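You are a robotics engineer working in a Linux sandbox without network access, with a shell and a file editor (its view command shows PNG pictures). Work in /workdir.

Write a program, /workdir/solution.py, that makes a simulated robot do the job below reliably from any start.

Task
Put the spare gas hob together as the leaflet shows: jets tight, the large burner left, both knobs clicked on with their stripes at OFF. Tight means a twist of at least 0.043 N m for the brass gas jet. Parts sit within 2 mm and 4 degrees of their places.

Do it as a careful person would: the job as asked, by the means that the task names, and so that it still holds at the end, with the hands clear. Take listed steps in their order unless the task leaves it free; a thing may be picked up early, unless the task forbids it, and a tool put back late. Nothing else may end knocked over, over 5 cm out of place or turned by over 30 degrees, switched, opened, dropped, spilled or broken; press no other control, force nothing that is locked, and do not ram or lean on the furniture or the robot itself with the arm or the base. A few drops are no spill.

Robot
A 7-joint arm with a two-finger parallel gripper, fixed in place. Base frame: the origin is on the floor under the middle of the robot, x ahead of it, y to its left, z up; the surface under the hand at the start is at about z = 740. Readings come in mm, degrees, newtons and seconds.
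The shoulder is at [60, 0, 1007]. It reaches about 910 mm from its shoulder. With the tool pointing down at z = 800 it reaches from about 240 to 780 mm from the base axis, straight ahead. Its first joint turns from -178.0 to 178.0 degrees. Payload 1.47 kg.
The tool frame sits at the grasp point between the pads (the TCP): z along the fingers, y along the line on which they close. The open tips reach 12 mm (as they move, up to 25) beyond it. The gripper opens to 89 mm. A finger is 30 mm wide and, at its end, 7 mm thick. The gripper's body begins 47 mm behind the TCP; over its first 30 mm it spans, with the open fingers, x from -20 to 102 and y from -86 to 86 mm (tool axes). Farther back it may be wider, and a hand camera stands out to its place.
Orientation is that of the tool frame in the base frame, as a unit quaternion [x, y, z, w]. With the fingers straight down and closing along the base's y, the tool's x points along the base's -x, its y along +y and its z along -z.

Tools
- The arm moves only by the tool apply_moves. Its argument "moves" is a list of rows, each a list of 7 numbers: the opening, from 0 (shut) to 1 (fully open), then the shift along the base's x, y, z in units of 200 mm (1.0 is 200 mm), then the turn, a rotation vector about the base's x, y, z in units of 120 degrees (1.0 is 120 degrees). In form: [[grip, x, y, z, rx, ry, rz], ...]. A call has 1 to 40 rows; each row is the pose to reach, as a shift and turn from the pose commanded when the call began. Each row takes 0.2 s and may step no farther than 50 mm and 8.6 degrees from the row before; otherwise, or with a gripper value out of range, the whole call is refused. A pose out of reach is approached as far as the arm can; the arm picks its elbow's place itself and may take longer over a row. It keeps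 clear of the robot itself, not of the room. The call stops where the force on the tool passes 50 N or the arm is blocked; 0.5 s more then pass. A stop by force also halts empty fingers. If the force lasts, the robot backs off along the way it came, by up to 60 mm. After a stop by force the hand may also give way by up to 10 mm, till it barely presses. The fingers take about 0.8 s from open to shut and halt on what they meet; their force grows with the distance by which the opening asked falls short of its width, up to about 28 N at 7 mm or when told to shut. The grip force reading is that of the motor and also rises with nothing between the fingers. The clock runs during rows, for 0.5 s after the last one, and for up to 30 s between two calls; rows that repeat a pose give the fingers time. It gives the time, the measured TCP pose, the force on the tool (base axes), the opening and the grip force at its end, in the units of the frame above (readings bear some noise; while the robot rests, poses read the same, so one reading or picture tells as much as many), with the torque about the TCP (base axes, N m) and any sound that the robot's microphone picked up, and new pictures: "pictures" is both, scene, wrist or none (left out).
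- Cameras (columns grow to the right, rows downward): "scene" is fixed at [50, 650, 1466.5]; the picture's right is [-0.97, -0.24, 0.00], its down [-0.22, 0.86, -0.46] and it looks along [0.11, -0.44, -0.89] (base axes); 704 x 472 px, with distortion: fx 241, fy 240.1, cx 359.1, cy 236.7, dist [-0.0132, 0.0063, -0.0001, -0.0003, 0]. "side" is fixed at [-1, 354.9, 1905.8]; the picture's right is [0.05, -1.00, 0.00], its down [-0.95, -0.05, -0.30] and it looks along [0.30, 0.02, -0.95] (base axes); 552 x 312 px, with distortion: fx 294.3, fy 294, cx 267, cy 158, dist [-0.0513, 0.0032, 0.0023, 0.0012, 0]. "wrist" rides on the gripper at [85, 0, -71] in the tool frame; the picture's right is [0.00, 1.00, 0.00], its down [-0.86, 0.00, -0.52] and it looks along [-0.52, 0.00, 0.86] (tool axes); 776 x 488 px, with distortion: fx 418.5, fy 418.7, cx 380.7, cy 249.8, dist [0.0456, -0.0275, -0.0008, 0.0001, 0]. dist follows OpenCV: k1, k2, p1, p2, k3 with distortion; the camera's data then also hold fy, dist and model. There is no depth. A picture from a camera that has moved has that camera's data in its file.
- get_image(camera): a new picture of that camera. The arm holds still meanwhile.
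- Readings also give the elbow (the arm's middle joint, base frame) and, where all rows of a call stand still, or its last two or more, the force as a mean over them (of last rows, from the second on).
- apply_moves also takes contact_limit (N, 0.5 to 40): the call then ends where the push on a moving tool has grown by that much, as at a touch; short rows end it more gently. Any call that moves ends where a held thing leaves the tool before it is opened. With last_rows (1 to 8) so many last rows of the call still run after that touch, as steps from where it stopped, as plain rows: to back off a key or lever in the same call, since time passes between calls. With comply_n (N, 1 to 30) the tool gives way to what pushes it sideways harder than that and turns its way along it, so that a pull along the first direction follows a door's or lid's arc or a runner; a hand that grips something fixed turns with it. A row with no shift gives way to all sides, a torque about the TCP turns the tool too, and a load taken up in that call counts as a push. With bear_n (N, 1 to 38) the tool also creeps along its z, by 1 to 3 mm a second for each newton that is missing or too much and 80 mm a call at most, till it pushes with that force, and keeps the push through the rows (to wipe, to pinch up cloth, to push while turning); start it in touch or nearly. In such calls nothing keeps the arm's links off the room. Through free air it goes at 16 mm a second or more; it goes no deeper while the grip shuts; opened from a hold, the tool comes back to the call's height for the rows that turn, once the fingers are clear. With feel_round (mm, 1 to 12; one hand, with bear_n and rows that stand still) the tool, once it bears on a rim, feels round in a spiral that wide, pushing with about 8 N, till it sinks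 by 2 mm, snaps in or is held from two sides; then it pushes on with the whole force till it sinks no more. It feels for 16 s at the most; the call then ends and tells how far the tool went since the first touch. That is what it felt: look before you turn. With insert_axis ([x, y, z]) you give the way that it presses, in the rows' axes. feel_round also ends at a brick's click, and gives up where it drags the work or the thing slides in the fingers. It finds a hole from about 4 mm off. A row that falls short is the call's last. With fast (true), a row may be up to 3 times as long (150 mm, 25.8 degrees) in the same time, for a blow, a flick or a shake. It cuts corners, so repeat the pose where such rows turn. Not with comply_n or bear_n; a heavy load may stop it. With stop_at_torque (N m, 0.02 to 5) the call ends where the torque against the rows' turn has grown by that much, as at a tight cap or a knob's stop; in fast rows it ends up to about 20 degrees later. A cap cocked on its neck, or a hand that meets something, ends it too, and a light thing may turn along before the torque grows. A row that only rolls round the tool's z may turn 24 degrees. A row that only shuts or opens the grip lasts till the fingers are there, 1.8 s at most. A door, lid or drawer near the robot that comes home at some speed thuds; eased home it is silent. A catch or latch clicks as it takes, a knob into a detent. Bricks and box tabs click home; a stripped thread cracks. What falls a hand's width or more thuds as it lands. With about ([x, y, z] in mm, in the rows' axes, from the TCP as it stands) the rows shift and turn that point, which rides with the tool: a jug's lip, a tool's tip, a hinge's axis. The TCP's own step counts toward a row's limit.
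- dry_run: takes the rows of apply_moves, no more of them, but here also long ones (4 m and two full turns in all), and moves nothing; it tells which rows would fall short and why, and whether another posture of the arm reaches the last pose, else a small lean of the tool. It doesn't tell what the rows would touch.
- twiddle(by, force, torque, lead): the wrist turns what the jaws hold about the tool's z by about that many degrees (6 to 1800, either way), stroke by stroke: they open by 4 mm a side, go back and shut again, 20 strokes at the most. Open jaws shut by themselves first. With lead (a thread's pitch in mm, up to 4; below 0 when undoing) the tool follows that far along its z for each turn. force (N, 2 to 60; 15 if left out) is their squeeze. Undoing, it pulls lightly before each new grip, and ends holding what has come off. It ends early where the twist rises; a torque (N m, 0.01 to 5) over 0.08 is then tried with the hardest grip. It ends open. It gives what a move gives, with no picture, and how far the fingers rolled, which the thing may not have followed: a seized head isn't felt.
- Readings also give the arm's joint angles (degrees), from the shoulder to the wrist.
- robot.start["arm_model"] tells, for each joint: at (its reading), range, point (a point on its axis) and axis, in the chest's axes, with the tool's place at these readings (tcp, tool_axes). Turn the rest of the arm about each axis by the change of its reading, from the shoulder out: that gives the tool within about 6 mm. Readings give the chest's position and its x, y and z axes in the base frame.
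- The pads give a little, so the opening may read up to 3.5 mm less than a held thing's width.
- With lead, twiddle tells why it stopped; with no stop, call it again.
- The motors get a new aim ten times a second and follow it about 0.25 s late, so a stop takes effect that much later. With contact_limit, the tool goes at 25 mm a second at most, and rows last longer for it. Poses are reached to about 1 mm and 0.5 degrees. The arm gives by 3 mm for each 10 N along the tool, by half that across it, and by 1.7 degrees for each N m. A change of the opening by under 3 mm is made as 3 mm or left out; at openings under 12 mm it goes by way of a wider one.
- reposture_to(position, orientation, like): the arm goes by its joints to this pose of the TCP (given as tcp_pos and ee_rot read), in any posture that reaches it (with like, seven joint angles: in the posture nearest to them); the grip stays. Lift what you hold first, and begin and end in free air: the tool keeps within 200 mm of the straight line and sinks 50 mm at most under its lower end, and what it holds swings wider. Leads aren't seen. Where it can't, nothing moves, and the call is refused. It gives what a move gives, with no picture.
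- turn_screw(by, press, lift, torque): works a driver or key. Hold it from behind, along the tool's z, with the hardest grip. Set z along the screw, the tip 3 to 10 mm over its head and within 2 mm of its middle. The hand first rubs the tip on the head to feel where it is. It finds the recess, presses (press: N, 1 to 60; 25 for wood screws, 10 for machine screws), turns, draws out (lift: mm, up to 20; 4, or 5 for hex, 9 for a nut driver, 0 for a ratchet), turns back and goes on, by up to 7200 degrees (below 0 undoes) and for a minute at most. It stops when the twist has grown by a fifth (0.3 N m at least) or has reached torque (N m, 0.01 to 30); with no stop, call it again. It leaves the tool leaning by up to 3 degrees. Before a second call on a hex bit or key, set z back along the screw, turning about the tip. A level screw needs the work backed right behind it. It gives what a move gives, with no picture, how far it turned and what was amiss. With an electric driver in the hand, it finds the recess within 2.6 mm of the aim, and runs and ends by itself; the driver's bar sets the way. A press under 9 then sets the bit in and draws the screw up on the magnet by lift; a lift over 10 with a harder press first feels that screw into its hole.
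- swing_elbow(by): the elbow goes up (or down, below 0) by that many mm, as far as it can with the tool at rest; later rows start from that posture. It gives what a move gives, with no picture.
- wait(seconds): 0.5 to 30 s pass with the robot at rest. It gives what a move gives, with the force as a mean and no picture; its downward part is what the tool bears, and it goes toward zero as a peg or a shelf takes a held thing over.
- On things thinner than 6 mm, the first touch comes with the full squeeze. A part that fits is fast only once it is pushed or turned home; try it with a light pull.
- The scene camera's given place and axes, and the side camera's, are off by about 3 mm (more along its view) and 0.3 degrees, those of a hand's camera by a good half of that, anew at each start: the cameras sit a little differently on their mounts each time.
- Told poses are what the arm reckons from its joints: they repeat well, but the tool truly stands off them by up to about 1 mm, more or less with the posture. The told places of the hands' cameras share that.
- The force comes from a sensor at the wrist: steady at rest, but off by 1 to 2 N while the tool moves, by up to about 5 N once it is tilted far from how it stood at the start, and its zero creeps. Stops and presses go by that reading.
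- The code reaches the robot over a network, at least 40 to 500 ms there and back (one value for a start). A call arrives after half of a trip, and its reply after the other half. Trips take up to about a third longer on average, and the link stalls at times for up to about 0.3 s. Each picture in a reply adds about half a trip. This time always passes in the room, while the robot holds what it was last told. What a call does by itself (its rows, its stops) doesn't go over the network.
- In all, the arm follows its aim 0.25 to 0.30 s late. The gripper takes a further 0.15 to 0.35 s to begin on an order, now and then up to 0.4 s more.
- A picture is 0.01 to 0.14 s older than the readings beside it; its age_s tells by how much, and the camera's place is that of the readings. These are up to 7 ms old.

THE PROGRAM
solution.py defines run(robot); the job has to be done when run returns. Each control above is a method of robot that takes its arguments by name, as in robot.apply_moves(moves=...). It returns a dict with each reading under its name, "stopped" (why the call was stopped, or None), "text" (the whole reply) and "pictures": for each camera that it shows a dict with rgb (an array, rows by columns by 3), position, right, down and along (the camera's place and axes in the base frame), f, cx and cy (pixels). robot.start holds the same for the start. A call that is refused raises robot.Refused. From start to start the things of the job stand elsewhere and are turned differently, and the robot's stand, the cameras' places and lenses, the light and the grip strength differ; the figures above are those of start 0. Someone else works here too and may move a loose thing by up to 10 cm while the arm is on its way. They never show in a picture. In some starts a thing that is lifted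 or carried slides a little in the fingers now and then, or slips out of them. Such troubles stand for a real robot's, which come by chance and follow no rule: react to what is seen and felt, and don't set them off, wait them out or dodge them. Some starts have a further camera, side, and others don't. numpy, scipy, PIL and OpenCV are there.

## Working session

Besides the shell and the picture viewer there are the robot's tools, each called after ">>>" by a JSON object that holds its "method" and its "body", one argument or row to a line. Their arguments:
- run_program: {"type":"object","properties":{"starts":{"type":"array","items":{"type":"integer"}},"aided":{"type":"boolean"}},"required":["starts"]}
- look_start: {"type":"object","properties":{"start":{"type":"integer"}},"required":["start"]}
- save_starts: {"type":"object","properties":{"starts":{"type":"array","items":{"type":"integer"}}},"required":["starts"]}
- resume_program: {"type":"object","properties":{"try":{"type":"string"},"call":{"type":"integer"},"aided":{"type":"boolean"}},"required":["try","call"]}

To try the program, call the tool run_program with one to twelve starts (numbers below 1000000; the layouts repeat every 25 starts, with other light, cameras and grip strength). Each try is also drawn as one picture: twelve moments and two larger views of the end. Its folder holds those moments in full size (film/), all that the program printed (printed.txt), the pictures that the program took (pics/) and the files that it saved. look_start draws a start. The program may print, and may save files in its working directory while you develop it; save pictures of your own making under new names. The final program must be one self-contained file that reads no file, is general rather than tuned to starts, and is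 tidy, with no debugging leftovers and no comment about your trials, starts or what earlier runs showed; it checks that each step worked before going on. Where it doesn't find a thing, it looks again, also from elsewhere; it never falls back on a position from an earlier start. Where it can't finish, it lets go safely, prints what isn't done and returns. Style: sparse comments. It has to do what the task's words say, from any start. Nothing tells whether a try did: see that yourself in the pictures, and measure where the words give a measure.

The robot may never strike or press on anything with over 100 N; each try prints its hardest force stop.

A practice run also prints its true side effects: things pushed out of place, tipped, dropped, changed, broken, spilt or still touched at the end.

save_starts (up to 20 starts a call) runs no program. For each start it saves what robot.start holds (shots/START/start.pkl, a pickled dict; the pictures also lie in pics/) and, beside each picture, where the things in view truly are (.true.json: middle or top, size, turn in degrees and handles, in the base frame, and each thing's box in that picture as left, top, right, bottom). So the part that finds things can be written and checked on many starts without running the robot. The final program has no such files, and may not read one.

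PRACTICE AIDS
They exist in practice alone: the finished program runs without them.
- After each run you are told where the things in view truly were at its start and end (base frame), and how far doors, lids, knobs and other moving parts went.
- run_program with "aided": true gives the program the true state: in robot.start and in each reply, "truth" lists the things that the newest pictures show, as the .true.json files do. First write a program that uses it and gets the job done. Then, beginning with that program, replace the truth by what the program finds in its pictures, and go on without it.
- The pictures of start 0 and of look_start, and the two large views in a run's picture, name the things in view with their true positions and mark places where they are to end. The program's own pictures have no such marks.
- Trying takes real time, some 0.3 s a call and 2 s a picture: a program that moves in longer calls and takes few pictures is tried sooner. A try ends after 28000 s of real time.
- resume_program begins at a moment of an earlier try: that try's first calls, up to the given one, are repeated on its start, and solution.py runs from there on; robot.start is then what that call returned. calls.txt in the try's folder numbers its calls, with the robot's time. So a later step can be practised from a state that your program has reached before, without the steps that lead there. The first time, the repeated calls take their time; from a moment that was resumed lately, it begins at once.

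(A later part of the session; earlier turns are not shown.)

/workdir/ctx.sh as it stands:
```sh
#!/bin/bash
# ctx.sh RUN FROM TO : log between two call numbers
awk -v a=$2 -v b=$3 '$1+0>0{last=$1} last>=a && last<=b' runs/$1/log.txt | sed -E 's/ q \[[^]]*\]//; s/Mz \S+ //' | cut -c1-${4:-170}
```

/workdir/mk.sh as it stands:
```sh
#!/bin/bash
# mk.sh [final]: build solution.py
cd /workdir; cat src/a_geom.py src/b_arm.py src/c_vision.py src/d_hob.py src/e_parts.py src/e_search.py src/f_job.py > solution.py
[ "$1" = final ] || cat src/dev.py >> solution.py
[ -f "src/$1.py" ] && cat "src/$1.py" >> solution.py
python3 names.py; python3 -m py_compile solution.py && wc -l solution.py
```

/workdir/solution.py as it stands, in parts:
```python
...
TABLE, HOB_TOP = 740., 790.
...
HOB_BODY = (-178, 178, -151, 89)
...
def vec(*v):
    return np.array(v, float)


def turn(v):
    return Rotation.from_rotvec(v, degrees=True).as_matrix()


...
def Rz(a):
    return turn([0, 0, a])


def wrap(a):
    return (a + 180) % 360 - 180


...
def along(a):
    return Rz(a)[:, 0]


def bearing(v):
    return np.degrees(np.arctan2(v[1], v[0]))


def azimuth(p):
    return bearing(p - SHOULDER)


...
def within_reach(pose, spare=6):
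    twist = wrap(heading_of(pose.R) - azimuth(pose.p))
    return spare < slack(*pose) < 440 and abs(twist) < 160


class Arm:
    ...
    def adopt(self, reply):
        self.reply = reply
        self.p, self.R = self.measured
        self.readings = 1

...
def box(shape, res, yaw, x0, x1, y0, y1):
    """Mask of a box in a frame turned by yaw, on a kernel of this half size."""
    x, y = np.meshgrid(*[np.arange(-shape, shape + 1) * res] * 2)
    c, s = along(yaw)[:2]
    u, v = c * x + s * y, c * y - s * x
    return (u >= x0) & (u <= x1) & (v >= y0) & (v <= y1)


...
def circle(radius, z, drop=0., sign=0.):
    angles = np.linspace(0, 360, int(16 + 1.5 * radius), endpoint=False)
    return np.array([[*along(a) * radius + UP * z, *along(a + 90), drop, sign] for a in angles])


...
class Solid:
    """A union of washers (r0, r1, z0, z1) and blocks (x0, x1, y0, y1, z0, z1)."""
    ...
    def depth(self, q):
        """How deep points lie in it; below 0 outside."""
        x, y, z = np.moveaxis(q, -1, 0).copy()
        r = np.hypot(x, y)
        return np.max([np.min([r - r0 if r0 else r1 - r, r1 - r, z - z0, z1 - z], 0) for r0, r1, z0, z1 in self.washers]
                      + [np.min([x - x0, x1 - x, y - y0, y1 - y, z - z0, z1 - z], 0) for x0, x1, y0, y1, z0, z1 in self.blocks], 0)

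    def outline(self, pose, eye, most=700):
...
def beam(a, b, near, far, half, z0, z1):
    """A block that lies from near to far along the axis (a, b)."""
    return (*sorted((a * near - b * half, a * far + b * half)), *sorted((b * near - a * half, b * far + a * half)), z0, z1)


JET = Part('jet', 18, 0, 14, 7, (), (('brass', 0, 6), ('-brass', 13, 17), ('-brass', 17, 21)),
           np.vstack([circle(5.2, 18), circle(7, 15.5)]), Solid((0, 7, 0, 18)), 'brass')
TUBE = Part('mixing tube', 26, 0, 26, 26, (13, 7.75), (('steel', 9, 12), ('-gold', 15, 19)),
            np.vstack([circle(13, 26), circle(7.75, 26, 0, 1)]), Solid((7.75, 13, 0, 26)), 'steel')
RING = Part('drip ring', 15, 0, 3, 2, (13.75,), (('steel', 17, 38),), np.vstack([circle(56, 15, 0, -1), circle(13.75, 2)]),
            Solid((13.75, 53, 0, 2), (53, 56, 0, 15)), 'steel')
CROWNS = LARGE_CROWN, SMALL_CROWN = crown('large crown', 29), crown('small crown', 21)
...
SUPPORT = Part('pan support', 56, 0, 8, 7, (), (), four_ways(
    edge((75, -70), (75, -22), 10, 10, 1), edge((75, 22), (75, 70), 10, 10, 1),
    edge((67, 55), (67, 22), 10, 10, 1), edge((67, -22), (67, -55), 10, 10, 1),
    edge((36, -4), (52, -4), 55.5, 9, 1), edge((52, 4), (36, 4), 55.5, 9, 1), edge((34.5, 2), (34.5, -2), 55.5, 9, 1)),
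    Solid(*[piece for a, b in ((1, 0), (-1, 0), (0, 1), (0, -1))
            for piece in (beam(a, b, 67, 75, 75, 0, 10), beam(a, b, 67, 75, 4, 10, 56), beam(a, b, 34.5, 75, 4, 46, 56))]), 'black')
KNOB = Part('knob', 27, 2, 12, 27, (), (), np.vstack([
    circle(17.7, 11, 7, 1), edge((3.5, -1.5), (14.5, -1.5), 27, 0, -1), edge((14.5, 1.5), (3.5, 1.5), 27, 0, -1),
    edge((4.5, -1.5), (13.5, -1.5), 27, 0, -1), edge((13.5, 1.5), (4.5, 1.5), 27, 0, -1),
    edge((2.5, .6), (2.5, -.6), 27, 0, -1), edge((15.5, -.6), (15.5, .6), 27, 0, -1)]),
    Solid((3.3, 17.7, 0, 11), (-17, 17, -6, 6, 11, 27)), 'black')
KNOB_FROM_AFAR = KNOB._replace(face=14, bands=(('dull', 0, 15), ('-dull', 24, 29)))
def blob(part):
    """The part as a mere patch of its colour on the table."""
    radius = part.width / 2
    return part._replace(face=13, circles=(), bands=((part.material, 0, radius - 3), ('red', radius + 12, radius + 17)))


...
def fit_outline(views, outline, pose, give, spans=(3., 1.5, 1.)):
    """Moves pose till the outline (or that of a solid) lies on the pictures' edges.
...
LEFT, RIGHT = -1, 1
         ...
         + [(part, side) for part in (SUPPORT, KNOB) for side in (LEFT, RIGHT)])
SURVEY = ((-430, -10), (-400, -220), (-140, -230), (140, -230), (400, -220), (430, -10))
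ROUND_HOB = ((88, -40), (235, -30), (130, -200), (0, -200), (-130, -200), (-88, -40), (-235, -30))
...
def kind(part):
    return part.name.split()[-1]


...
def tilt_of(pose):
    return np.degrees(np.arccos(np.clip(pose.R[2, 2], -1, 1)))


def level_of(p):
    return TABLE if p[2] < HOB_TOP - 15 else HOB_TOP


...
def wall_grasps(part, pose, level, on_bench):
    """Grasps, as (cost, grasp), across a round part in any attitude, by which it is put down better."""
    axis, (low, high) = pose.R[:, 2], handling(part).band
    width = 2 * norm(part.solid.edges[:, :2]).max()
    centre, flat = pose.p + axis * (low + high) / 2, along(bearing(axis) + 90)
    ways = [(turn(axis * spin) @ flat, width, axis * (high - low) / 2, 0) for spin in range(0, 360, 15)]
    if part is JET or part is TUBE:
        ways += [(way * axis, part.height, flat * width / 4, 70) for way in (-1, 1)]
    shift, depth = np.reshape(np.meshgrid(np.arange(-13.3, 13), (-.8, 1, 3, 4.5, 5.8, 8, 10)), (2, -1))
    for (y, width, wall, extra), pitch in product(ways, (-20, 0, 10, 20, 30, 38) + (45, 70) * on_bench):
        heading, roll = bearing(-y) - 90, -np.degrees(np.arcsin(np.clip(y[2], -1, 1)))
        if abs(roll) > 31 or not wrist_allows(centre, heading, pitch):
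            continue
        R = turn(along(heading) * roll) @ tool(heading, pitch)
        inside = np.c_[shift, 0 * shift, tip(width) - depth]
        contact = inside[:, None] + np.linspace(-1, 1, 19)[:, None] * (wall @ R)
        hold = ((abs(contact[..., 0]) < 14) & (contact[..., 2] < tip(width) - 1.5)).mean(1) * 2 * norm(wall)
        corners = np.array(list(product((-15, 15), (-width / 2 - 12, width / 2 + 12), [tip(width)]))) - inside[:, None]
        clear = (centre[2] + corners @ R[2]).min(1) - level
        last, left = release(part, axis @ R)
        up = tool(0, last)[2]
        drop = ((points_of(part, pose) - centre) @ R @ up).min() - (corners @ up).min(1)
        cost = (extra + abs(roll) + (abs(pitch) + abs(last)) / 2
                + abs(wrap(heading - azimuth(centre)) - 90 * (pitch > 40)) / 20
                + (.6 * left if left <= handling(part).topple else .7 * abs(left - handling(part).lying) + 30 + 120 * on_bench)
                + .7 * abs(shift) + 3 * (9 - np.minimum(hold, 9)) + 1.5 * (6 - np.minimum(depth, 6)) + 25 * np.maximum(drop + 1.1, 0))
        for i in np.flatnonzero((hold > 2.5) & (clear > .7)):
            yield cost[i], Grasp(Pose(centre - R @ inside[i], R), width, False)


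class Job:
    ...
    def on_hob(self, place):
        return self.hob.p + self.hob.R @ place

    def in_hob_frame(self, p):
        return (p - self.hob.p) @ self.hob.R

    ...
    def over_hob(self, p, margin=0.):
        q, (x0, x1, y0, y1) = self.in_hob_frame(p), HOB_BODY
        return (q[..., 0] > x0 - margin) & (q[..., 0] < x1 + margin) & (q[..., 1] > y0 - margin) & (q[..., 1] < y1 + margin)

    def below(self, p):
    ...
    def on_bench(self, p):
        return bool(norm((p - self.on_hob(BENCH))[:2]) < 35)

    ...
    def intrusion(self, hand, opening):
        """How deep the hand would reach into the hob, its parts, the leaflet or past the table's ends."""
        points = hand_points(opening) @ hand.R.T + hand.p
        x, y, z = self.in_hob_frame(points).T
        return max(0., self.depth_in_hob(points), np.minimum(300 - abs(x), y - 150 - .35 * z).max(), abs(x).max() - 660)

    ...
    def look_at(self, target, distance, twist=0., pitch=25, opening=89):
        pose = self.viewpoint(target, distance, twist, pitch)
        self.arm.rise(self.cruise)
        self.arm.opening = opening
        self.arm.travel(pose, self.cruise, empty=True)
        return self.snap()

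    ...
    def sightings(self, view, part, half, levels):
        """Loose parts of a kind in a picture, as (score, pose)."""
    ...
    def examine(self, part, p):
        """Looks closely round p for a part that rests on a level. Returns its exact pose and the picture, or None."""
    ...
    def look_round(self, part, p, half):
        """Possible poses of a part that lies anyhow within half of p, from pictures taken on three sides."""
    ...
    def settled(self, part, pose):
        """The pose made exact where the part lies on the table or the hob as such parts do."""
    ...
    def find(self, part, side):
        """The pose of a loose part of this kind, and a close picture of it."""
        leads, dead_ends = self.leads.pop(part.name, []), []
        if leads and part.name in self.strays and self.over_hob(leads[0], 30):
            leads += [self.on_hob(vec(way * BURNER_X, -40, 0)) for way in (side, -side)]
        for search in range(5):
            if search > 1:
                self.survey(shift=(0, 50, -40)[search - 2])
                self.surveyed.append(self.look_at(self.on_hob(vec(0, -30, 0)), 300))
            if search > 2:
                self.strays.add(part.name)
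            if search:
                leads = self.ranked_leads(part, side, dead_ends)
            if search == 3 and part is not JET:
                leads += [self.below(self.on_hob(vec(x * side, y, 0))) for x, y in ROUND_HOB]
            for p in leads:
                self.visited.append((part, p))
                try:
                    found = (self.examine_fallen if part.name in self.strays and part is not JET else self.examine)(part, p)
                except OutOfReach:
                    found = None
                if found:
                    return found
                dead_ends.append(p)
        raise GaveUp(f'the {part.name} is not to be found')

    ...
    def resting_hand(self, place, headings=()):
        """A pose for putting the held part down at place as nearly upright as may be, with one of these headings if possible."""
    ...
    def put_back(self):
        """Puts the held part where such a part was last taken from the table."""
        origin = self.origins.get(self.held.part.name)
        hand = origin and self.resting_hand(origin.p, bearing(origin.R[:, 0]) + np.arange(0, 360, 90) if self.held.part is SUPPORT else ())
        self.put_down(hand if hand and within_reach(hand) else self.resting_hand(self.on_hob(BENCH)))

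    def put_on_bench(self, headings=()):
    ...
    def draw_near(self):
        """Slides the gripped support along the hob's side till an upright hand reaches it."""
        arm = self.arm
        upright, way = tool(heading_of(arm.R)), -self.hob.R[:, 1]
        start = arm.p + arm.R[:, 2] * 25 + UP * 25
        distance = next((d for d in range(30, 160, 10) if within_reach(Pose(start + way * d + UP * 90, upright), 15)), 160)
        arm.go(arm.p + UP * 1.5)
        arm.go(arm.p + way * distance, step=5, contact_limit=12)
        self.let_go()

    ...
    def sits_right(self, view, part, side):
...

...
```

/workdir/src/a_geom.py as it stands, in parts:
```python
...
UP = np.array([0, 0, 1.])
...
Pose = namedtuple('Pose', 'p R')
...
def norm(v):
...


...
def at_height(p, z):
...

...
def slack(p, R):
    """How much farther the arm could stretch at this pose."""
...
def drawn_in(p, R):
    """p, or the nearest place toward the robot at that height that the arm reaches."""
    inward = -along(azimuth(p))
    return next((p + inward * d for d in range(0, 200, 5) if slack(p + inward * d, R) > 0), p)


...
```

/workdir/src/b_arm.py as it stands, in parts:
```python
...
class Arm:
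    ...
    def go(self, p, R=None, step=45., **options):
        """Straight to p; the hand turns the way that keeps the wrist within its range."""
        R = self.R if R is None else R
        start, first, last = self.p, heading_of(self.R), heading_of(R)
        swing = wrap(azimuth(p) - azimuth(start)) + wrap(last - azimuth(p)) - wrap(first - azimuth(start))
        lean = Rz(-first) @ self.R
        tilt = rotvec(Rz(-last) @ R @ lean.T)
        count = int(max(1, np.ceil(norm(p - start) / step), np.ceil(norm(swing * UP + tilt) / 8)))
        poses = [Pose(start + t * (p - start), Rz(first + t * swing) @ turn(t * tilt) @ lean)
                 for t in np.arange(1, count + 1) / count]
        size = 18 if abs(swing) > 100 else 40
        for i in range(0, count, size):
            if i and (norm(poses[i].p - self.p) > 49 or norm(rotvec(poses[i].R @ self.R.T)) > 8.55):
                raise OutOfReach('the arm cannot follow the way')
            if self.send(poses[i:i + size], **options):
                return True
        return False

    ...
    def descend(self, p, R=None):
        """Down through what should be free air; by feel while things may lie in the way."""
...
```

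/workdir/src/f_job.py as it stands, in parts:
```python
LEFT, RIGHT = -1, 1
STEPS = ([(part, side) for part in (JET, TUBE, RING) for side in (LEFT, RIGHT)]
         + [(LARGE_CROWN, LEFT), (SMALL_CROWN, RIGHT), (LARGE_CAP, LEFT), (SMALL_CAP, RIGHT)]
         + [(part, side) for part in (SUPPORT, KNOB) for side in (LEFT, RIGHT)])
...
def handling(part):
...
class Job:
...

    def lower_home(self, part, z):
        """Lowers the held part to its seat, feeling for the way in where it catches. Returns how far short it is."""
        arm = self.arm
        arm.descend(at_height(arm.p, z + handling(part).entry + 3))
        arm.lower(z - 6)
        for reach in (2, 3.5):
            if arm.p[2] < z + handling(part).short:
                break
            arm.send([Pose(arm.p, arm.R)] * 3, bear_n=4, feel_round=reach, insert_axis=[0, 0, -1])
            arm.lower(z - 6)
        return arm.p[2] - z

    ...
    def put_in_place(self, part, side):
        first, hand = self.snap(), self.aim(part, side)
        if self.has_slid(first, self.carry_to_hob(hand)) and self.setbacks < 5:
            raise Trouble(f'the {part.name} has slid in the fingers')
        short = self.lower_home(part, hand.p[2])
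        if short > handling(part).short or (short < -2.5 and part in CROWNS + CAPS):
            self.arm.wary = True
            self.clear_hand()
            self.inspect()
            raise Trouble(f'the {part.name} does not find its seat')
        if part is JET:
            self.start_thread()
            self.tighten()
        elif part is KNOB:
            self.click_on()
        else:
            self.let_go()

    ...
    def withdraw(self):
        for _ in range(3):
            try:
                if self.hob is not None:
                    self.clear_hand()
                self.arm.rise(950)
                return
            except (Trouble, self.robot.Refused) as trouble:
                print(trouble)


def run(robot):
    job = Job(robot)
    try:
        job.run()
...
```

```bash
cd /workdir && for s in 34 53 77; do grep -B12 "has slid" runs/028_start$s/log.txt | grep -E "in_hand|slid"; done; grep -B12 "did not get" runs/028_start59/log.txt | sed -E 's/ q \[[^]]*\]//; s/Mz \S+ //' | cut -c1-170; grep -B3 -A22 "finds no place" runs/028_start80/log.txt | grep -E "##|!!" | cut -c1-170
```

```text
## in_hand jet shift -1.5 share 0.96 TRUE shift [-1.2, -0.3, 0.2] tilt 0
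## in_hand jet shift -8.1 share 0.81 TRUE shift [-1.0, -0.5, -0.2] tilt 0
!! advance the jet has slid in the fingers
## in_hand drip ring shift -0.0 share 0.99 TRUE shift [-0.5, -0.8, -0.4] tilt 0
## in_hand drip ring shift 0.1 share 0.31 TRUE shift [-1.0, 0.6, 7.2] tilt 2
!! advance the drip ring has slid in the fingers
## in_hand large cap shift 1.7 share 0.91 TRUE shift [-1.4, 1.3, 0.3] tilt 0
## in_hand large cap shift 2.0 share 0.49 TRUE shift [-1.2, 0.4, 2.5] tilt 0
!! advance the large cap has slid in the fingers
## in_hand knob shift 2.6 share 0.88 TRUE shift [-1.8, -0.1, -0.5] tilt 0
## in_hand knob shift 0.0 share 0.00 TRUE shift [-0.9, 1.2, 3.6] tilt 0
!! advance the knob has slid in the fingers
## in_hand small cap shift 0.7 share 1.00 TRUE shift [-0.1, 0.4, -0.0] tilt 0
## in_hand small cap shift -2.4 share 0.81 TRUE shift [-0.1, -0.1, -0.2] tilt 0
!! advance the small cap has slid in the fingers
106 look_at.travel.go t 227.2 [407.5, -12.5, 849.0] F [-1.4, -0.3, -0.5] w 88.8 
107 swing_elbow t 228.5 [407.5, -11.5, 849.5] F [-1.1, 0.1, -0.5] w 88.8 out of reach, approached as far as the arm can: row 1
108 travel.descend.go t 230.3 [407.9, -12.4, 824.0] F [-1.0, 0.2, -0.4] w 88.8 
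109 PIC find.examine.look_at
## examine jet at [105.0, -252.0, -50.0] -> [104.5, -252.7, -41.0] tilt 0 err [0.2, -1.0, 2.0] true tilt 90 yaw -37.0 mine 0.0
## choose_grasp ready True w 14 twist 0 pitch 0 roll 0 slack 364 intr 0
110 grip.rise.go t 231.7 [407.6, -12.2, 849.8] F [-1.4, 0.1, -0.6] w 88.8 
111 grip.travel.go t 234.2 [419.5, 11.8, 850.2] F [-0.3, 0.1, -0.1] w 24.4 
112 travel.descend.go t 237.2 [419.4, 12.1, 794.9] F [0.0, 0.0, 0.1] w 24.4 
113 PIC advance.grip
114 advance.grip.go t 240.4 [419.0, 12.0, 769.9] F [-0.4, 0.0, 0.2] w 24.4 
115 advance.grip.grip t 241.8 [419.0, 12.0, 769.9] F [-0.2, -0.1, 0.5] w 20.8 
!! advance the fingers did not get the jet
## track_hob True 3 [550.0, 451.3, 790.0] -43.29 err [1.1, -1.0] -0.29
## sits_right jet -1 True share 0.84 off 0.2 err [1.9, -0.4, 0.0] true tilt 0 yaw 115.0 mine 46.7
!! examine the hand finds no place to look from
## examine jet at [647.0, -38.0, -50.0] -> None
```

```bash
cd /workdir && ./ctx.sh 028_start32 455 478 175 | grep -v sits_right; echo; ./ctx.sh 028_start83 318 337 175
```

```text
455 grip.travel.go t 951.3 [491.5, -241.9, 887.8] F [0.6, 0.5, 0.7] w 24.4 
456 travel.descend.go t 952.6 [492.2, -241.5, 804.1] F [0.5, 0.5, 1.0] w 24.4 
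457 PIC advance.grip
458 advance.grip.go t 956.1 [491.7, -241.8, 778.8] F [0.6, 0.6, 0.8] w 24.4 
459 advance.grip.grip t 957.8 [491.7, -241.7, 778.9] F [0.8, 0.3, 0.9] w 12.0 
460 PIC advance.put_in_place
461 travel.rise.go t 959.3 [491.4, -241.0, 818.5] F [0.6, 0.2, 0.7] w 12.0 
462 travel.rise.go t 960.6 [490.8, -241.3, 904.1] F [0.7, 0.6, 0.5] w 12.0 
463 carry.travel.go t 965.1 [566.6, -135.7, 904.5] F [0.5, 0.6, 0.6] w 12.0 
464 carry.travel.go t 966.3 [575.3, -124.4, 904.7] F [0.5, 0.4, 0.9] w 12.0 
465 swing_elbow t 967.5 [575.0, -124.6, 904.6] F [0.6, 0.6, 0.7] w 12.0 out of reach, approached as far as the arm can: row 1
466 PIC advance.put_in_place.carry_to_hob
## in_hand knob shift 2.4 share 0.86 TRUE shift [-0.1, -0.5, -0.4] tilt 0
## in_hand knob shift 2.5 share 0.86 TRUE shift [0.0, 0.4, 0.3] tilt 0
467 lower_home.descend.go t 969.2 [574.7, -123.9, 844.3] F [0.7, 0.4, 0.7] w 12.0 
468 lower_home.lower.go t 971.8 [574.9, -124.2, 835.8] F [0.9, 0.5, 1.2] w 12.0 stopped in row 8: TOUCH
469 advance.put_in_place.lower_home t 979.1 [574.3, -124.1, 836.2] F [0.8, 0.4, 2.4] w 12.0 the tool went since the first touch: [-1.1, 0.2, 0.2] stopped in row 3: it sank and
470 lower_home.lower.go t 980.5 [574.6, -124.3, 836.2] F [0.6, 0.5, 1.8] w 12.0 stopped in row 3: TOUCH
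471 advance.put_in_place.lower_home t 998.0 [573.5, -125.2, 836.2] F [3.4, 4.2, 4.4] w 12.0 the tool went since the first touch: [-1.3, -1.1, 0.2]
472 lower_home.lower.go t 999.4 [573.4, -125.0, 836.4] F [1.2, 0.6, 1.7] w 12.0 stopped in row 3: TOUCH
## lower_home short 5.6
473 clear_hand.is_fast.go t 1001.8 [573.4, -125.6, 848.1] F [0.9, 0.5, 0.7] w 12.0 
## is_fast False
## resting_hand at [0.0, -112.0, 0.0] head 10 pitch 0 tilt 0
474 travel.rise.go t 1002.9 [573.3, -125.2, 888.0] F [1.0, 0.5, 0.5] w 12.0 
475 travel.rise.go t 1004.0 [573.3, -124.9, 905.0] F [0.9, 0.4, 0.6] w 12.0 
476 carry.travel.go t 1005.2 [583.3, -36.9, 906.1] F [0.9, 0.3, 0.9] w 12.0 
477 swing_elbow t 1006.4 [583.4, -36.5, 905.6] F [0.9, 0.3, 0.7] w 12.0 out of reach, approached as far as the arm can: row 1
478 put_down.descend.go t 1009.6 [582.8, -36.7, 847.3] F [0.7, 0.5, 0.6] w 12.0 

318 travel.descend.go t 628.3 [44.2, 587.9, 823.8] F [-0.2, -1.2, 2.1] w 88.8 
319 PIC find.examine.look_at
## examine small crown at [-409.0, -192.0, -50.0] -> [-408.3, -187.2, -41.0] tilt 0 err [0.7, -1.5, 0.0] true tilt 0 yaw 95.0 mine 0.0
## choose_grasp ready True w 42 twist 0 pitch 0 roll 0 slack 106 intr 0
320 grip.rise.go t 629.6 [44.2, 587.9, 863.1] F [-0.1, -0.9, 2.2] w 88.8 
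321 grip.rise.go t 630.5 [44.5, 588.3, 868.1] F [-0.8, -1.1, 2.2] w 88.8 
322 grip.travel.go t 631.9 [48.0, 617.9, 868.5] F [-0.5, -0.2, 0.7] w 54.0 
323 travel.descend.go t 633.0 [47.6, 618.3, 794.5] F [-0.4, 0.2, 1.1] w 54.0 
324 PIC advance.grip
325 advance.grip.go t 636.0 [47.7, 617.5, 766.4] F [-0.8, -0.3, 0.7] w 54.0 
326 advance.grip.grip t 638.1 [47.7, 617.5, 766.5] F [-0.8, -0.1, 0.5] w 41.6 
327 PIC advance.put_in_place
328 travel.rise.go t 639.9 [47.3, 617.3, 805.1] F [-0.6, -0.3, 0.1] w 41.6 
329 travel.rise.go t 641.2 [47.3, 617.3, 872.6] F [-0.7, 0.0, 0.4] w 41.6 
330 carry.travel.go t 645.0 [522.1, 382.2, 872.6] F [-0.6, -0.1, 0.1] w 41.2 
331 PIC advance.put_in_place.carry_to_hob
## in_hand small crown shift -0.7 share 0.94 TRUE shift [1.5, 0.4, -0.0] tilt 0
## in_hand small crown shift 0.3 share 0.98 TRUE shift [2.0, 0.6, 0.1] tilt 0
332 lower_home.descend.go t 646.9 [523.0, 381.4, 847.1] F [-1.0, -0.3, 0.1] w 41.2 
333 lower_home.lower.go t 649.0 [523.1, 381.8, 840.8] F [-0.8, -0.1, 0.2] w 41.2 stopped in row 7: TOUCH
334 advance.put_in_place.lower_home t 667.5 [521.4, 382.2, 829.6] F [-0.7, -0.6, 1.2] w 40.8 the tool went since the first touch: [-1.7, 0.1, -5.1] stopped in row 3: it sank a
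335 lower_home.lower.go t 668.4 [521.6, 382.6, 829.6] F [-1.0, -0.4, 2.4] w 40.8 
## lower_home short -5.5
## resting_hand at [0.0, -112.0, 0.0] head 5 pitch 0 tilt 0
336 travel.rise.go t 670.1 [520.8, 382.5, 866.6] F [-0.7, -0.2, 0.2] w 40.8 
337 travel.rise.go t 671.8 [521.8, 382.6, 872.2] F [-0.8, -0.3, -0.1] w 40.4 
```

```bash
cd /workdir && python3 - <<'E'
def sub(f,a,b):
    s=open(f).read(); assert s.count(a)==1,(f,a); open(f,'w').write(s.replace(a,b))
sub('src/a_geom.py',"for d in range(0, 200, 5) if slack(p + inward * d, R) > 0), p)","for d in range(0, 200, 2) if slack(p + inward * d, R) > 3), p)")
sub('src/b_arm.py','''        size = 18 if''','''        poses[:-1] = [Pose(drawn_in(*pose), pose.R) for pose in poses[:-1]]
        size = 18 if''')
sub('src/f_job.py','''        print(trouble)
    job.withdraw()
    for part, side in STEPS:
        if (part, side) not in job.fitted:
            print(f"Not done: the {'left' if side == LEFT else 'right'} {part.name}")''','''        print(trouble)
    finally:
        job.withdraw()
        for part, side in STEPS:
            if (part, side) not in job.fitted:
                print(f"Not done: the {'left' if side == LEFT else 'right'} {part.name}")''')
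E
./mk.sh final; awk 'length>130' solution.py | wc -l; awk '{print length}' solution.py | sort -n | tail -3; grep -n "#" solution.py | cut -c1-150; grep -n -i -E "truth|pickle|open\(|start [0-9]|trial|debug" solution.py
```

```text
1610 solution.py
10
137
139
147
18:# Hob frame: origin on its top midway between the studs, x to the right, y to the back.
432:# An outline is a table of edge points: place, direction (with the outside on its right), how far the wall drops
433:# from that edge where it looks the same as the top, and +1 or -1 where outside is the brighter or darker side.
482:# seat: height of the fitted part's foot over the hob; width: what the fingers hold;
483:# circles and bands (material, radii): how it looks in the plane at height `face`.
823:# Per kind of part. tips: height of the finger tips over its foot; room: for each open finger;
824:# entry, short: how high over its seat it may first touch and may stay;
825:# score, match: the least that counts as the part in a close picture, upright and in any attitude;
826:# band: from where to where its widest wall reaches; lying: its tilt once it has fallen over;
827:# topple: the tilt from which it still drops upright; cover: the part that hides it or holds it captive.
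837:# width: of what the fingers take; ready: the part may be fitted from this grip.
942:    # Places
992:    # Looking
1227:    # Gripping
1403:    # Fitting
```

```bash
cd /workdir && python3 - <<'E'
def sub(f,a,b):
    s=open(f).read(); assert s.count(a)==1,(f,a); open(f,'w').write(s.replace(a,b))
sub('src/b_arm.py','''        poses[:-1] = [Pose(drawn_in(*pose), pose.R) for pose in poses[:-1]]
''','''        if norm(swing * UP + tilt) > 15:
            poses[:-1] = [Pose(drawn_in(*pose), pose.R) for pose in poses[:-1]]
''')
sub('src/f_job.py','''    def lower_home(self, part, z):
        """Lowers the held part to its seat, feeling for the way in where it catches. Returns how far short it is."""
        arm = self.arm
        arm.descend(at_height(arm.p, z + handling(part).entry + 3))
''','''    def lower_home(self, part, hand):
        """Lowers the held part to its seat, feeling for the way in where it catches. Returns how far short it is."""
        arm, z = self.arm, hand.p[2]
        arm.descend(hand.p + UP * (handling(part).entry + 3), hand.R)
''')
sub('src/f_job.py','self.lower_home(part, hand.p[2])','self.lower_home(part, hand)')
E
./mk.sh final; awk 'length>125 {print FILENAME": "FNR": "$0}' src/[a-f]_*.py; grep -h "out of reach" runs/028*/log.txt | grep -v swing_elbow | awk '{print $2}' | sort | uniq -c
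```

```text
1611 solution.py
src/d_hob.py: 52:         margin = box(26, res, 0, -length / 2 - 6, length / 2 + 6, -11, 11) & ~box(26, res, 0, -length / 2 - 1, length / 2 + 1, -6, 6)
src/e_parts.py: 31:         corners = [(vec(*a), vec(*b)) for block in self.blocks for a, b in combinations(product(*np.reshape(block, (3, 2))), 2)]
src/e_parts.py: 39:                       + [np.min([x - x0, x1 - x, y - y0, y1 - y, z - z0, z1 - z], 0) for x0, x1, y0, y1, z0, z1 in self.blocks], 0)
src/e_parts.py: 59:     return Part(name, 18, 18, 2 * radius, 18, (radius, 13.3), (('crown', 15, radius - 2), ('-crown', radius + 3, radius + 7)),
src/e_parts.py: 87:             for piece in (beam(a, b, 67, 75, 75, 0, 10), beam(a, b, 67, 75, 4, 10, 56), beam(a, b, 34.5, 75, 4, 46, 56))]), 'black')
src/f_job.py: 87:             ways = [(abs(pitch) * (5 if part is RING or part is JET else 1) + abs(swing) / 15, radial + swing, along(radial + swing + 90) * offset)
src/f_job.py: 118:                 + (.6 * left if left <= handling(part).topple else .7 * abs(left - handling(part).lying) + 30 + 120 * on_bench)
src/f_job.py: 119:                 + .7 * abs(shift) + 3 * (9 - np.minimum(hold, 9)) + 1.5 * (6 - np.minimum(depth, 6)) + 25 * np.maximum(drop + 1.1, 0))
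src/f_job.py: 243:             views = [self.look_at(self.on_hob(vec(20, -103, 0)), distance + extra, twist, pitch) for twist, pitch, distance in
src/f_job.py: 323:             found = [(score, pose) for score, pose in self.sightings(view, part, 180, levels) if score > handling(part).score]
src/f_job.py: 358:             R = Rz(bearing(pose.R[:, 2])) @ turn([0, handling(part).lying - tilt_of(pose), 0]) @ Rz(-bearing(pose.R[:, 2])) @ pose.R
src/f_job.py: 367:         poses, view = self.look_round(part, at_height(p, level_of(p)), 24 if self.on_bench(p) and part.name not in self.strays else 99)
src/f_job.py: 381:         shapes = [KNOB_FROM_AFAR if part is KNOB else part] + [blob(part)] * (part.name in self.strays and part in (TUBE, *CROWNS))
src/f_job.py: 384:                   for view, shape in product(self.surveyed, shapes) for score, pose in self.sightings(view, shape, 320, (TABLE, HOB_TOP))
src/f_job.py: 549:         """A pose for putting the held part down at place as nearly upright as may be, with one of these headings if possible."""
src/f_job.py: 568:         hand = origin and self.resting_hand(origin.p, bearing(origin.R[:, 0]) + np.arange(0, 360, 90) if self.held.part is SUPPORT else ())
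src/f_job.py: 610:         headings = [self.back] if part is KNOB or part is SUPPORT else azimuth(place) + vec(0, 30, -30, 60, -60, 45, -45, 15, -15)
src/f_job.py: 612:         return next((hand for hand in hands if within_reach(hand, 12) and self.intrusion(hand, self.arm.width + 9) < 2), hands[0])
      4 look_at.travel.go
```

```bash
cd /workdir && cp solution.py before_tidy.py && python3 - <<'E'
def sub(f,a,b):
    f='src/'+f+'.py'; s=open(f).read(); assert s.count(a)==1,(f,a); open(f,'w').write(s.replace(a,b))
sub('d_hob','''        margin = box(26, res, 0, -length / 2 - 6, length / 2 + 6, -11, 11) & ~box(26, res, 0, -length / 2 - 1, length / 2 + 1, -6, 6)
''','''        margin = (box(26, res, 0, -length / 2 - 6, length / 2 + 6, -11, 11)
                  & ~box(26, res, 0, -length / 2 - 1, length / 2 + 1, -6, 6))
''')
sub('e_parts','''        corners = [(vec(*a), vec(*b)) for block in self.blocks for a, b in''','''        corners = [(vec(*a), vec(*b)) for block in self.blocks
                   for a, b in''')
sub('e_parts','''        return np.max([np.min([r - r0 if r0 else r1 - r, r1 - r, z - z0, z1 - z], 0) for r0, r1, z0, z1 in self.washers]
                      + [np.min([x - x0, x1 - x, y - y0, y1 - y, z - z0, z1 - z], 0) for x0, x1, y0, y1, z0, z1 in self.blocks], 0)
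''','''        walls = [[r - r0 if r0 else r1 - r, r1 - r, z - z0, z1 - z] for r0, r1, z0, z1 in self.washers]
        walls += [[x - x0, x1 - x, y - y0, y1 - y, z - z0, z1 - z] for x0, x1, y0, y1, z0, z1 in self.blocks]
        return np.max([np.min(gaps, 0) for gaps in walls], 0)
''')
sub('e_parts','''(radius, 13.3), (('crown', 15''','''(radius, 13.3),
                (('crown', 15''')
sub('e_parts','''    Solid(*[piece for a, b in ((1, 0), (-1, 0), (0, 1), (0, -1))
            for piece in (beam(a, b, 67, 75, 75, 0, 10), beam(a, b, 67, 75, 4, 10, 56), beam(a, b, 34.5, 75, 4, 46, 56))]), 'black')
''','''    Solid(*[beam(*axis, *size) for axis in ((1, 0), (-1, 0), (0, 1), (0, -1))
            for size in ((67, 75, 75, 0, 10), (67, 75, 4, 10, 56), (34.5, 75, 4, 46, 56))]), 'black')
''')
J='f_job'
sub(J,'''abs(swing) / 15, radial + swing, along(radial + swing + 90) * offset)
''','''abs(swing) / 15, radial + swing,
                     along(radial + swing + 90) * offset)
''')
sub(J,'''        cost = (extra + abs(roll) + (abs(pitch) + abs(last)) / 2
                + abs(wrap(heading - azimuth(centre)) - 90 * (pitch > 40)) / 20
                + (.6 * left if left <= handling(part).topple else .7 * abs(left - handling(part).lying) + 30 + 120 * on_bench)
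                + .7 * abs(shift) + 3 * (9 - np.minimum(hold, 9)) + 1.5 * (6 - np.minimum(depth, 6)) + 25 * np.maximum(drop + 1.1, 0))
''','''        posture = (abs(roll) + (abs(pitch) + abs(last)) / 2
                   + abs(wrap(heading - azimuth(centre)) - 90 * (pitch > 40)) / 20)
        outcome = (.6 * left if left <= handling(part).topple
                   else .7 * abs(left - handling(part).lying) + 30 + 120 * on_bench)
        looseness = .7 * abs(shift) + 3 * (9 - np.minimum(hold, 9)) + 1.5 * (6 - np.minimum(depth, 6))
        cost = extra + posture + outcome + looseness + 25 * np.maximum(drop + 1.1, 0)
''')
sub(J,'''            views = [self.look_at(self.on_hob(vec(20, -103, 0)), distance + extra, twist, pitch) for twist, pitch, distance in
                     ((0, 25, 190), (80, 25, 230), (80, 0, 210), (0, 0, 180), (-80, 0, 210), (-80, 25, 230))]
''','''            views = [self.look_at(self.on_hob(vec(20, -103, 0)), distance + extra, twist, pitch)
                     for twist, pitch, distance in CALIBRATION]
''')
sub(J,"SURVEY = (","CALIBRATION = ((0, 25, 190), (80, 25, 230), (80, 0, 210), (0, 0, 180), (-80, 0, 210), (-80, 25, 230))\nSURVEY = (")
sub(J,'''self.sightings(view, part, 180, levels) if score''','''self.sightings(view, part, 180, levels)
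                     if score''')
sub(J,'''            R = Rz(bearing(pose.R[:, 2])) @ turn([0, handling(part).lying - tilt_of(pose), 0]) @ Rz(-bearing(pose.R[:, 2])) @ pose.R
''','''            R = turn(along(bearing(pose.R[:, 2]) + 90) * (handling(part).lying - tilt_of(pose))) @ pose.R
''')
sub(J,'''        poses, view = self.look_round(part, at_height(p, level_of(p)), 24 if self.on_bench(p) and part.name not in self.strays else 99)
''','''        poses, view = self.look_round(part, at_height(p, level_of(p)), 99)
''')
sub(J,'''        shapes = [KNOB_FROM_AFAR if part is KNOB else part] + [blob(part)] * (part.name in self.strays and part in (TUBE, *CROWNS))
''','''        shapes = [KNOB_FROM_AFAR if part is KNOB else part]
        if part.name in self.strays and part in (TUBE, *CROWNS):
            shapes.append(blob(part))
''')
sub(J,'''product(self.surveyed, shapes) for score, pose in''','''product(self.surveyed, shapes)
                  for score, pose in''')
sub(J,'''A pose for putting the held part down at place as nearly upright as may be, with one of these headings if possible.''','''A pose that puts the held part down at place, as upright as may be; these headings are preferred.''')
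sub(J,'''        origin = self.origins.get(self.held.part.name)
        hand = origin and self.resting_hand(origin.p, bearing(origin.R[:, 0]) + np.arange(0, 360, 90) if self.held.part is SUPPORT else ())
''','''        origin = self.origins.get(self.held.part.name)
        headings = bearing(origin.R[:, 0]) + np.arange(0, 360, 90) if origin and self.held.part is SUPPORT else ()
        hand = origin and self.resting_hand(origin.p, headings)
''')
sub(J,'''        headings = [self.back] if part is KNOB or part is SUPPORT else azimuth(place) + vec(0, 30, -30, 60, -60, 45, -45, 15, -15)
''','''        swings = vec(0, 30, -30, 60, -60, 45, -45, 15, -15)
        headings = [self.back] if part is KNOB or part is SUPPORT else azimuth(place) + swings
''')
sub(J,'''        return next((hand for hand in hands if within_reach(hand, 12) and self.intrusion(hand, self.arm.width + 9) < 2), hands[0])
''','''        free = (hand for hand in hands if within_reach(hand, 12) and self.intrusion(hand, self.arm.width + 9) < 2)
        return next(free, hands[0])
''')
E
awk 'length>120 {print FILENAME": "FNR": "$0}' src/[a-f]_*.py
```

```text
src/b_arm.py: 104:             self.adopt(self.robot.reposture_to(position=p.tolist(), orientation=Rotation.from_matrix(R).as_quat().tolist(),
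src/e_parts.py: 33:         self.edges = np.vstack([circle(*rim) for rim in sorted(rims)] + [line(a, b) for a, b in corners if sum(a != b) == 1])
src/e_parts.py: 74:     return (*sorted((a * near - b * half, a * far + b * half)), *sorted((b * near - a * half, b * far + a * half)), z0, z1)
src/e_parts.py: 81: RING = Part('drip ring', 15, 0, 3, 2, (13.75,), (('steel', 17, 38),), np.vstack([circle(56, 15, 0, -1), circle(13.75, 2)]),
src/e_parts.py: 203:     """Whether a part that was taken to be at pose shows its underside: a tube's chamfer, a crown's grey, a cap's boss."""
src/e_search.py: 9:         spins = range(0, 90, 6) if part is SUPPORT else range(0, 180, 30) if part is KNOB and abs(tilt - 90) > 60 else (0,)
src/e_search.py: 90:             pose, share = fit_outline(views, part.solid, pose, give, np.arange(7. if part in (RING, SUPPORT) else 4., 0, -1))
src/f_job.py: 12: PINS = [(side * BURNER_X + x, y) for side in (LEFT, RIGHT) for x, y in [(0, SPINDLE_Y), *product((-62.5, 62.5), repeat=2)]]
src/f_job.py: 155:         return (q[..., 0] > x0 - margin) & (q[..., 0] < x1 + margin) & (q[..., 1] > y0 - margin) & (q[..., 1] < y1 + margin)
src/f_job.py: 352:         twins = [middle_of(other, self.place_of(other, side)) for other, side in self.fitted if kind(other) == kind(part)]
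src/f_job.py: 389:         ranked = [(min(score, .85) + .05 * np.tanh(side * self.in_hob_frame(pose.p)[0] / 200) - .25 * (pose.p[2] > TABLE)
src/f_job.py: 418:                     found = (self.examine_fallen if part.name in self.strays and part is not JET else self.examine)(part, p)
src/f_job.py: 581:         """Puts the held part between the spindles: upright if the hand turns so far, else so that a low hand can take it."""
src/f_job.py: 598:         distance = next((d for d in range(30, 160, 10) if within_reach(Pose(start + way * d + UP * 90, upright), 15)), 160)
src/f_job.py: 731:             if (handling(part).cover, side) in covers or (part, side) in self.confirmed or self.sits_right(view, part, side):
```

```bash
cd /workdir && python3 - <<'E'
def sub(f,a,b):
    f='src/'+f+'.py'; s=open(f).read(); assert s.count(a)==1,(f,a); open(f,'w').write(s.replace(a,b))
sub('b_arm','''            self.adopt(self.robot.reposture_to(position=p.tolist(), orientation=Rotation.from_matrix(R).as_quat().tolist(),
''','''            self.adopt(self.robot.reposture_to(position=p.tolist(),
                                               orientation=Rotation.from_matrix(R).as_quat().tolist(),
''')
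sub('e_parts','''for rim in sorted(rims)] + [line''','''for rim in sorted(rims)]
                               + [line''')
sub('e_parts','''    return (*sorted((a * near - b * half, a * far + b * half)), *sorted''','''    return (*sorted((a * near - b * half, a * far + b * half)),
            *sorted''')
sub('e_parts','''(('steel', 17, 38),), np.vstack([circle(56, 15, 0, -1), circle(13.75, 2)]),
            Solid''','''(('steel', 17, 38),),
            np.vstack([circle(56, 15, 0, -1), circle(13.75, 2)]), Solid''')
sub('e_parts','Whether a part that was taken to be at pose shows','Whether a part thought to be at pose shows')
sub('e_search','''        spins = range(0, 90, 6) if part is SUPPORT else range(0, 180, 30) if part is KNOB and abs(tilt - 90) > 60 else (0,)
''','''        spins = (range(0, 90, 6) if part is SUPPORT
                 else range(0, 180, 30) if part is KNOB and abs(tilt - 90) > 60 else (0,))
''')
sub('e_search','''            pose, share = fit_outline(views, part.solid, pose, give, np.arange(7. if part in (RING, SUPPORT) else 4., 0, -1))
''','''            spans = np.arange(7. if part in (RING, SUPPORT) else 4., 0, -1)
            pose, share = fit_outline(views, part.solid, pose, give, spans)
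''')
J='f_job'
sub(J,'for side in (LEFT, RIGHT) for x, y in [(0, SP','for side in (LEFT, RIGHT)\n        for x, y in [(0, SP')
sub(J,'''        q, (x0, x1, y0, y1) = self.in_hob_frame(p), HOB_BODY
        return (q[..., 0] > x0 - margin) & (q[..., 0] < x1 + margin) & (q[..., 1] > y0 - margin) & (q[..., 1] < y1 + margin)
''','''        (x, y, _), (x0, x1, y0, y1) = np.moveaxis(self.in_hob_frame(p), -1, 0), HOB_BODY
        return (x > x0 - margin) & (x < x1 + margin) & (y > y0 - margin) & (y < y1 + margin)
''')
sub(J,'''for other, side in self.fitted if kind(other) == kind(part)]''','''for other, side in self.fitted
                 if kind(other) == kind(part)]''')
sub(J,'''[0] / 200) - .25 * (pose.p[2] > TABLE)
                   - .15''','''[0] / 200)
                   - .25 * (pose.p[2] > TABLE) - .15''')
sub(J,'''            for p in leads:
                self.visited.append((part, p))
                try:
                    found = (self.examine_fallen if part.name in self.strays and part is not JET else self.examine)(part, p)
''','''            examine = self.examine_fallen if part.name in self.strays and part is not JET else self.examine
            for p in leads:
                self.visited.append((part, p))
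                try:
                    found = examine(part, p)
''')
sub(J,'Puts the held part between the spindles: upright if the hand turns so far, else so that a low hand can take it.','Puts the held part between the spindles: upright if it can, else so that a low hand can take it.')
sub(J,'''        start = arm.p + arm.R[:, 2] * 25 + UP * 25
        distance = next((d for d in range(30, 160, 10) if within_reach(Pose(start + way * d + UP * 90, upright), 15)), 160)
''','''        start = arm.p + arm.R[:, 2] * 25 + UP * 115
        distance = next((d for d in range(30, 160, 10) if within_reach(Pose(start + way * d, upright), 15)), 160)
''')
sub(J,'''            if (handling(part).cover, side) in covers or (part, side) in self.confirmed or self.sits_right(view, part, side):
''','''            hidden = (handling(part).cover, side) in covers
            if hidden or (part, side) in self.confirmed or self.sits_right(view, part, side):
''')
E
awk 'length>120 {print FILENAME": "FNR": "$0}' src/[a-f]_*.py; ./mk.sh final
python3 - <<'E'
import runpy,numpy as np
a=runpy.run_path('/workdir/before_tidy.py'); b=runpy.run_path('/workdir/solution.py')
rng=np.random.default_rng(0); q=rng.uniform(-80,80,(4000,3))
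for n in ('JET','TUBE','RING','LARGE_CROWN','SMALL_CAP','SUPPORT','KNOB'):
    assert np.allclose(a[n].solid.edges,b[n].solid.edges) and np.allclose(a[n].solid.depth(q),b[n].solid.depth(q)) and np.allclose(a[n].outline,b[n].outline) and a[n][:7]==b[n][:7],n
class S: start=dict(width=89,tcp_pos=[450,0,1093],ee_rot=[0,1,0,0],pictures={})
out=[]
for m in (a,b):
    j=m['Job'](S()); j.hob=m['Pose'](np.array([650.,0,790]),m['Rz'](-90)); R=m['Rz'](30)@m['turn']([0,123,0])
    pose=m['Pose'](np.array([450.,0,761]),R); s=j.settled(m['KNOB'],pose)
    g=list(m['wall_grasps'](m['KNOB'],s,740,False))
    out.append(np.r_[s.p,s.R.ravel(),len(g),sum(c for c,_ in g),j.over_hob(q*4+[650,0,0],5).sum(),j.over_hob(np.array([650.,0,0])),j.over_hob((q*4+[650,0,0]).reshape(40,100,3)).shape])
print(np.allclose(*out),out[1].round(2))
E
```

```text
1635 solution.py
True [ 4.5000000e+02  0.0000000e+00  7.6100000e+02 -4.7000000e-01
 -5.0000000e-01  7.3000000e-01 -2.7000000e-01  8.7000000e-01
  4.2000000e-01 -8.4000000e-01  0.0000000e+00 -5.4000000e-01
  3.4420000e+03  2.6146545e+05  8.6300000e+02  1.0000000e+00
  4.0000000e+01  1.0000000e+02]
```

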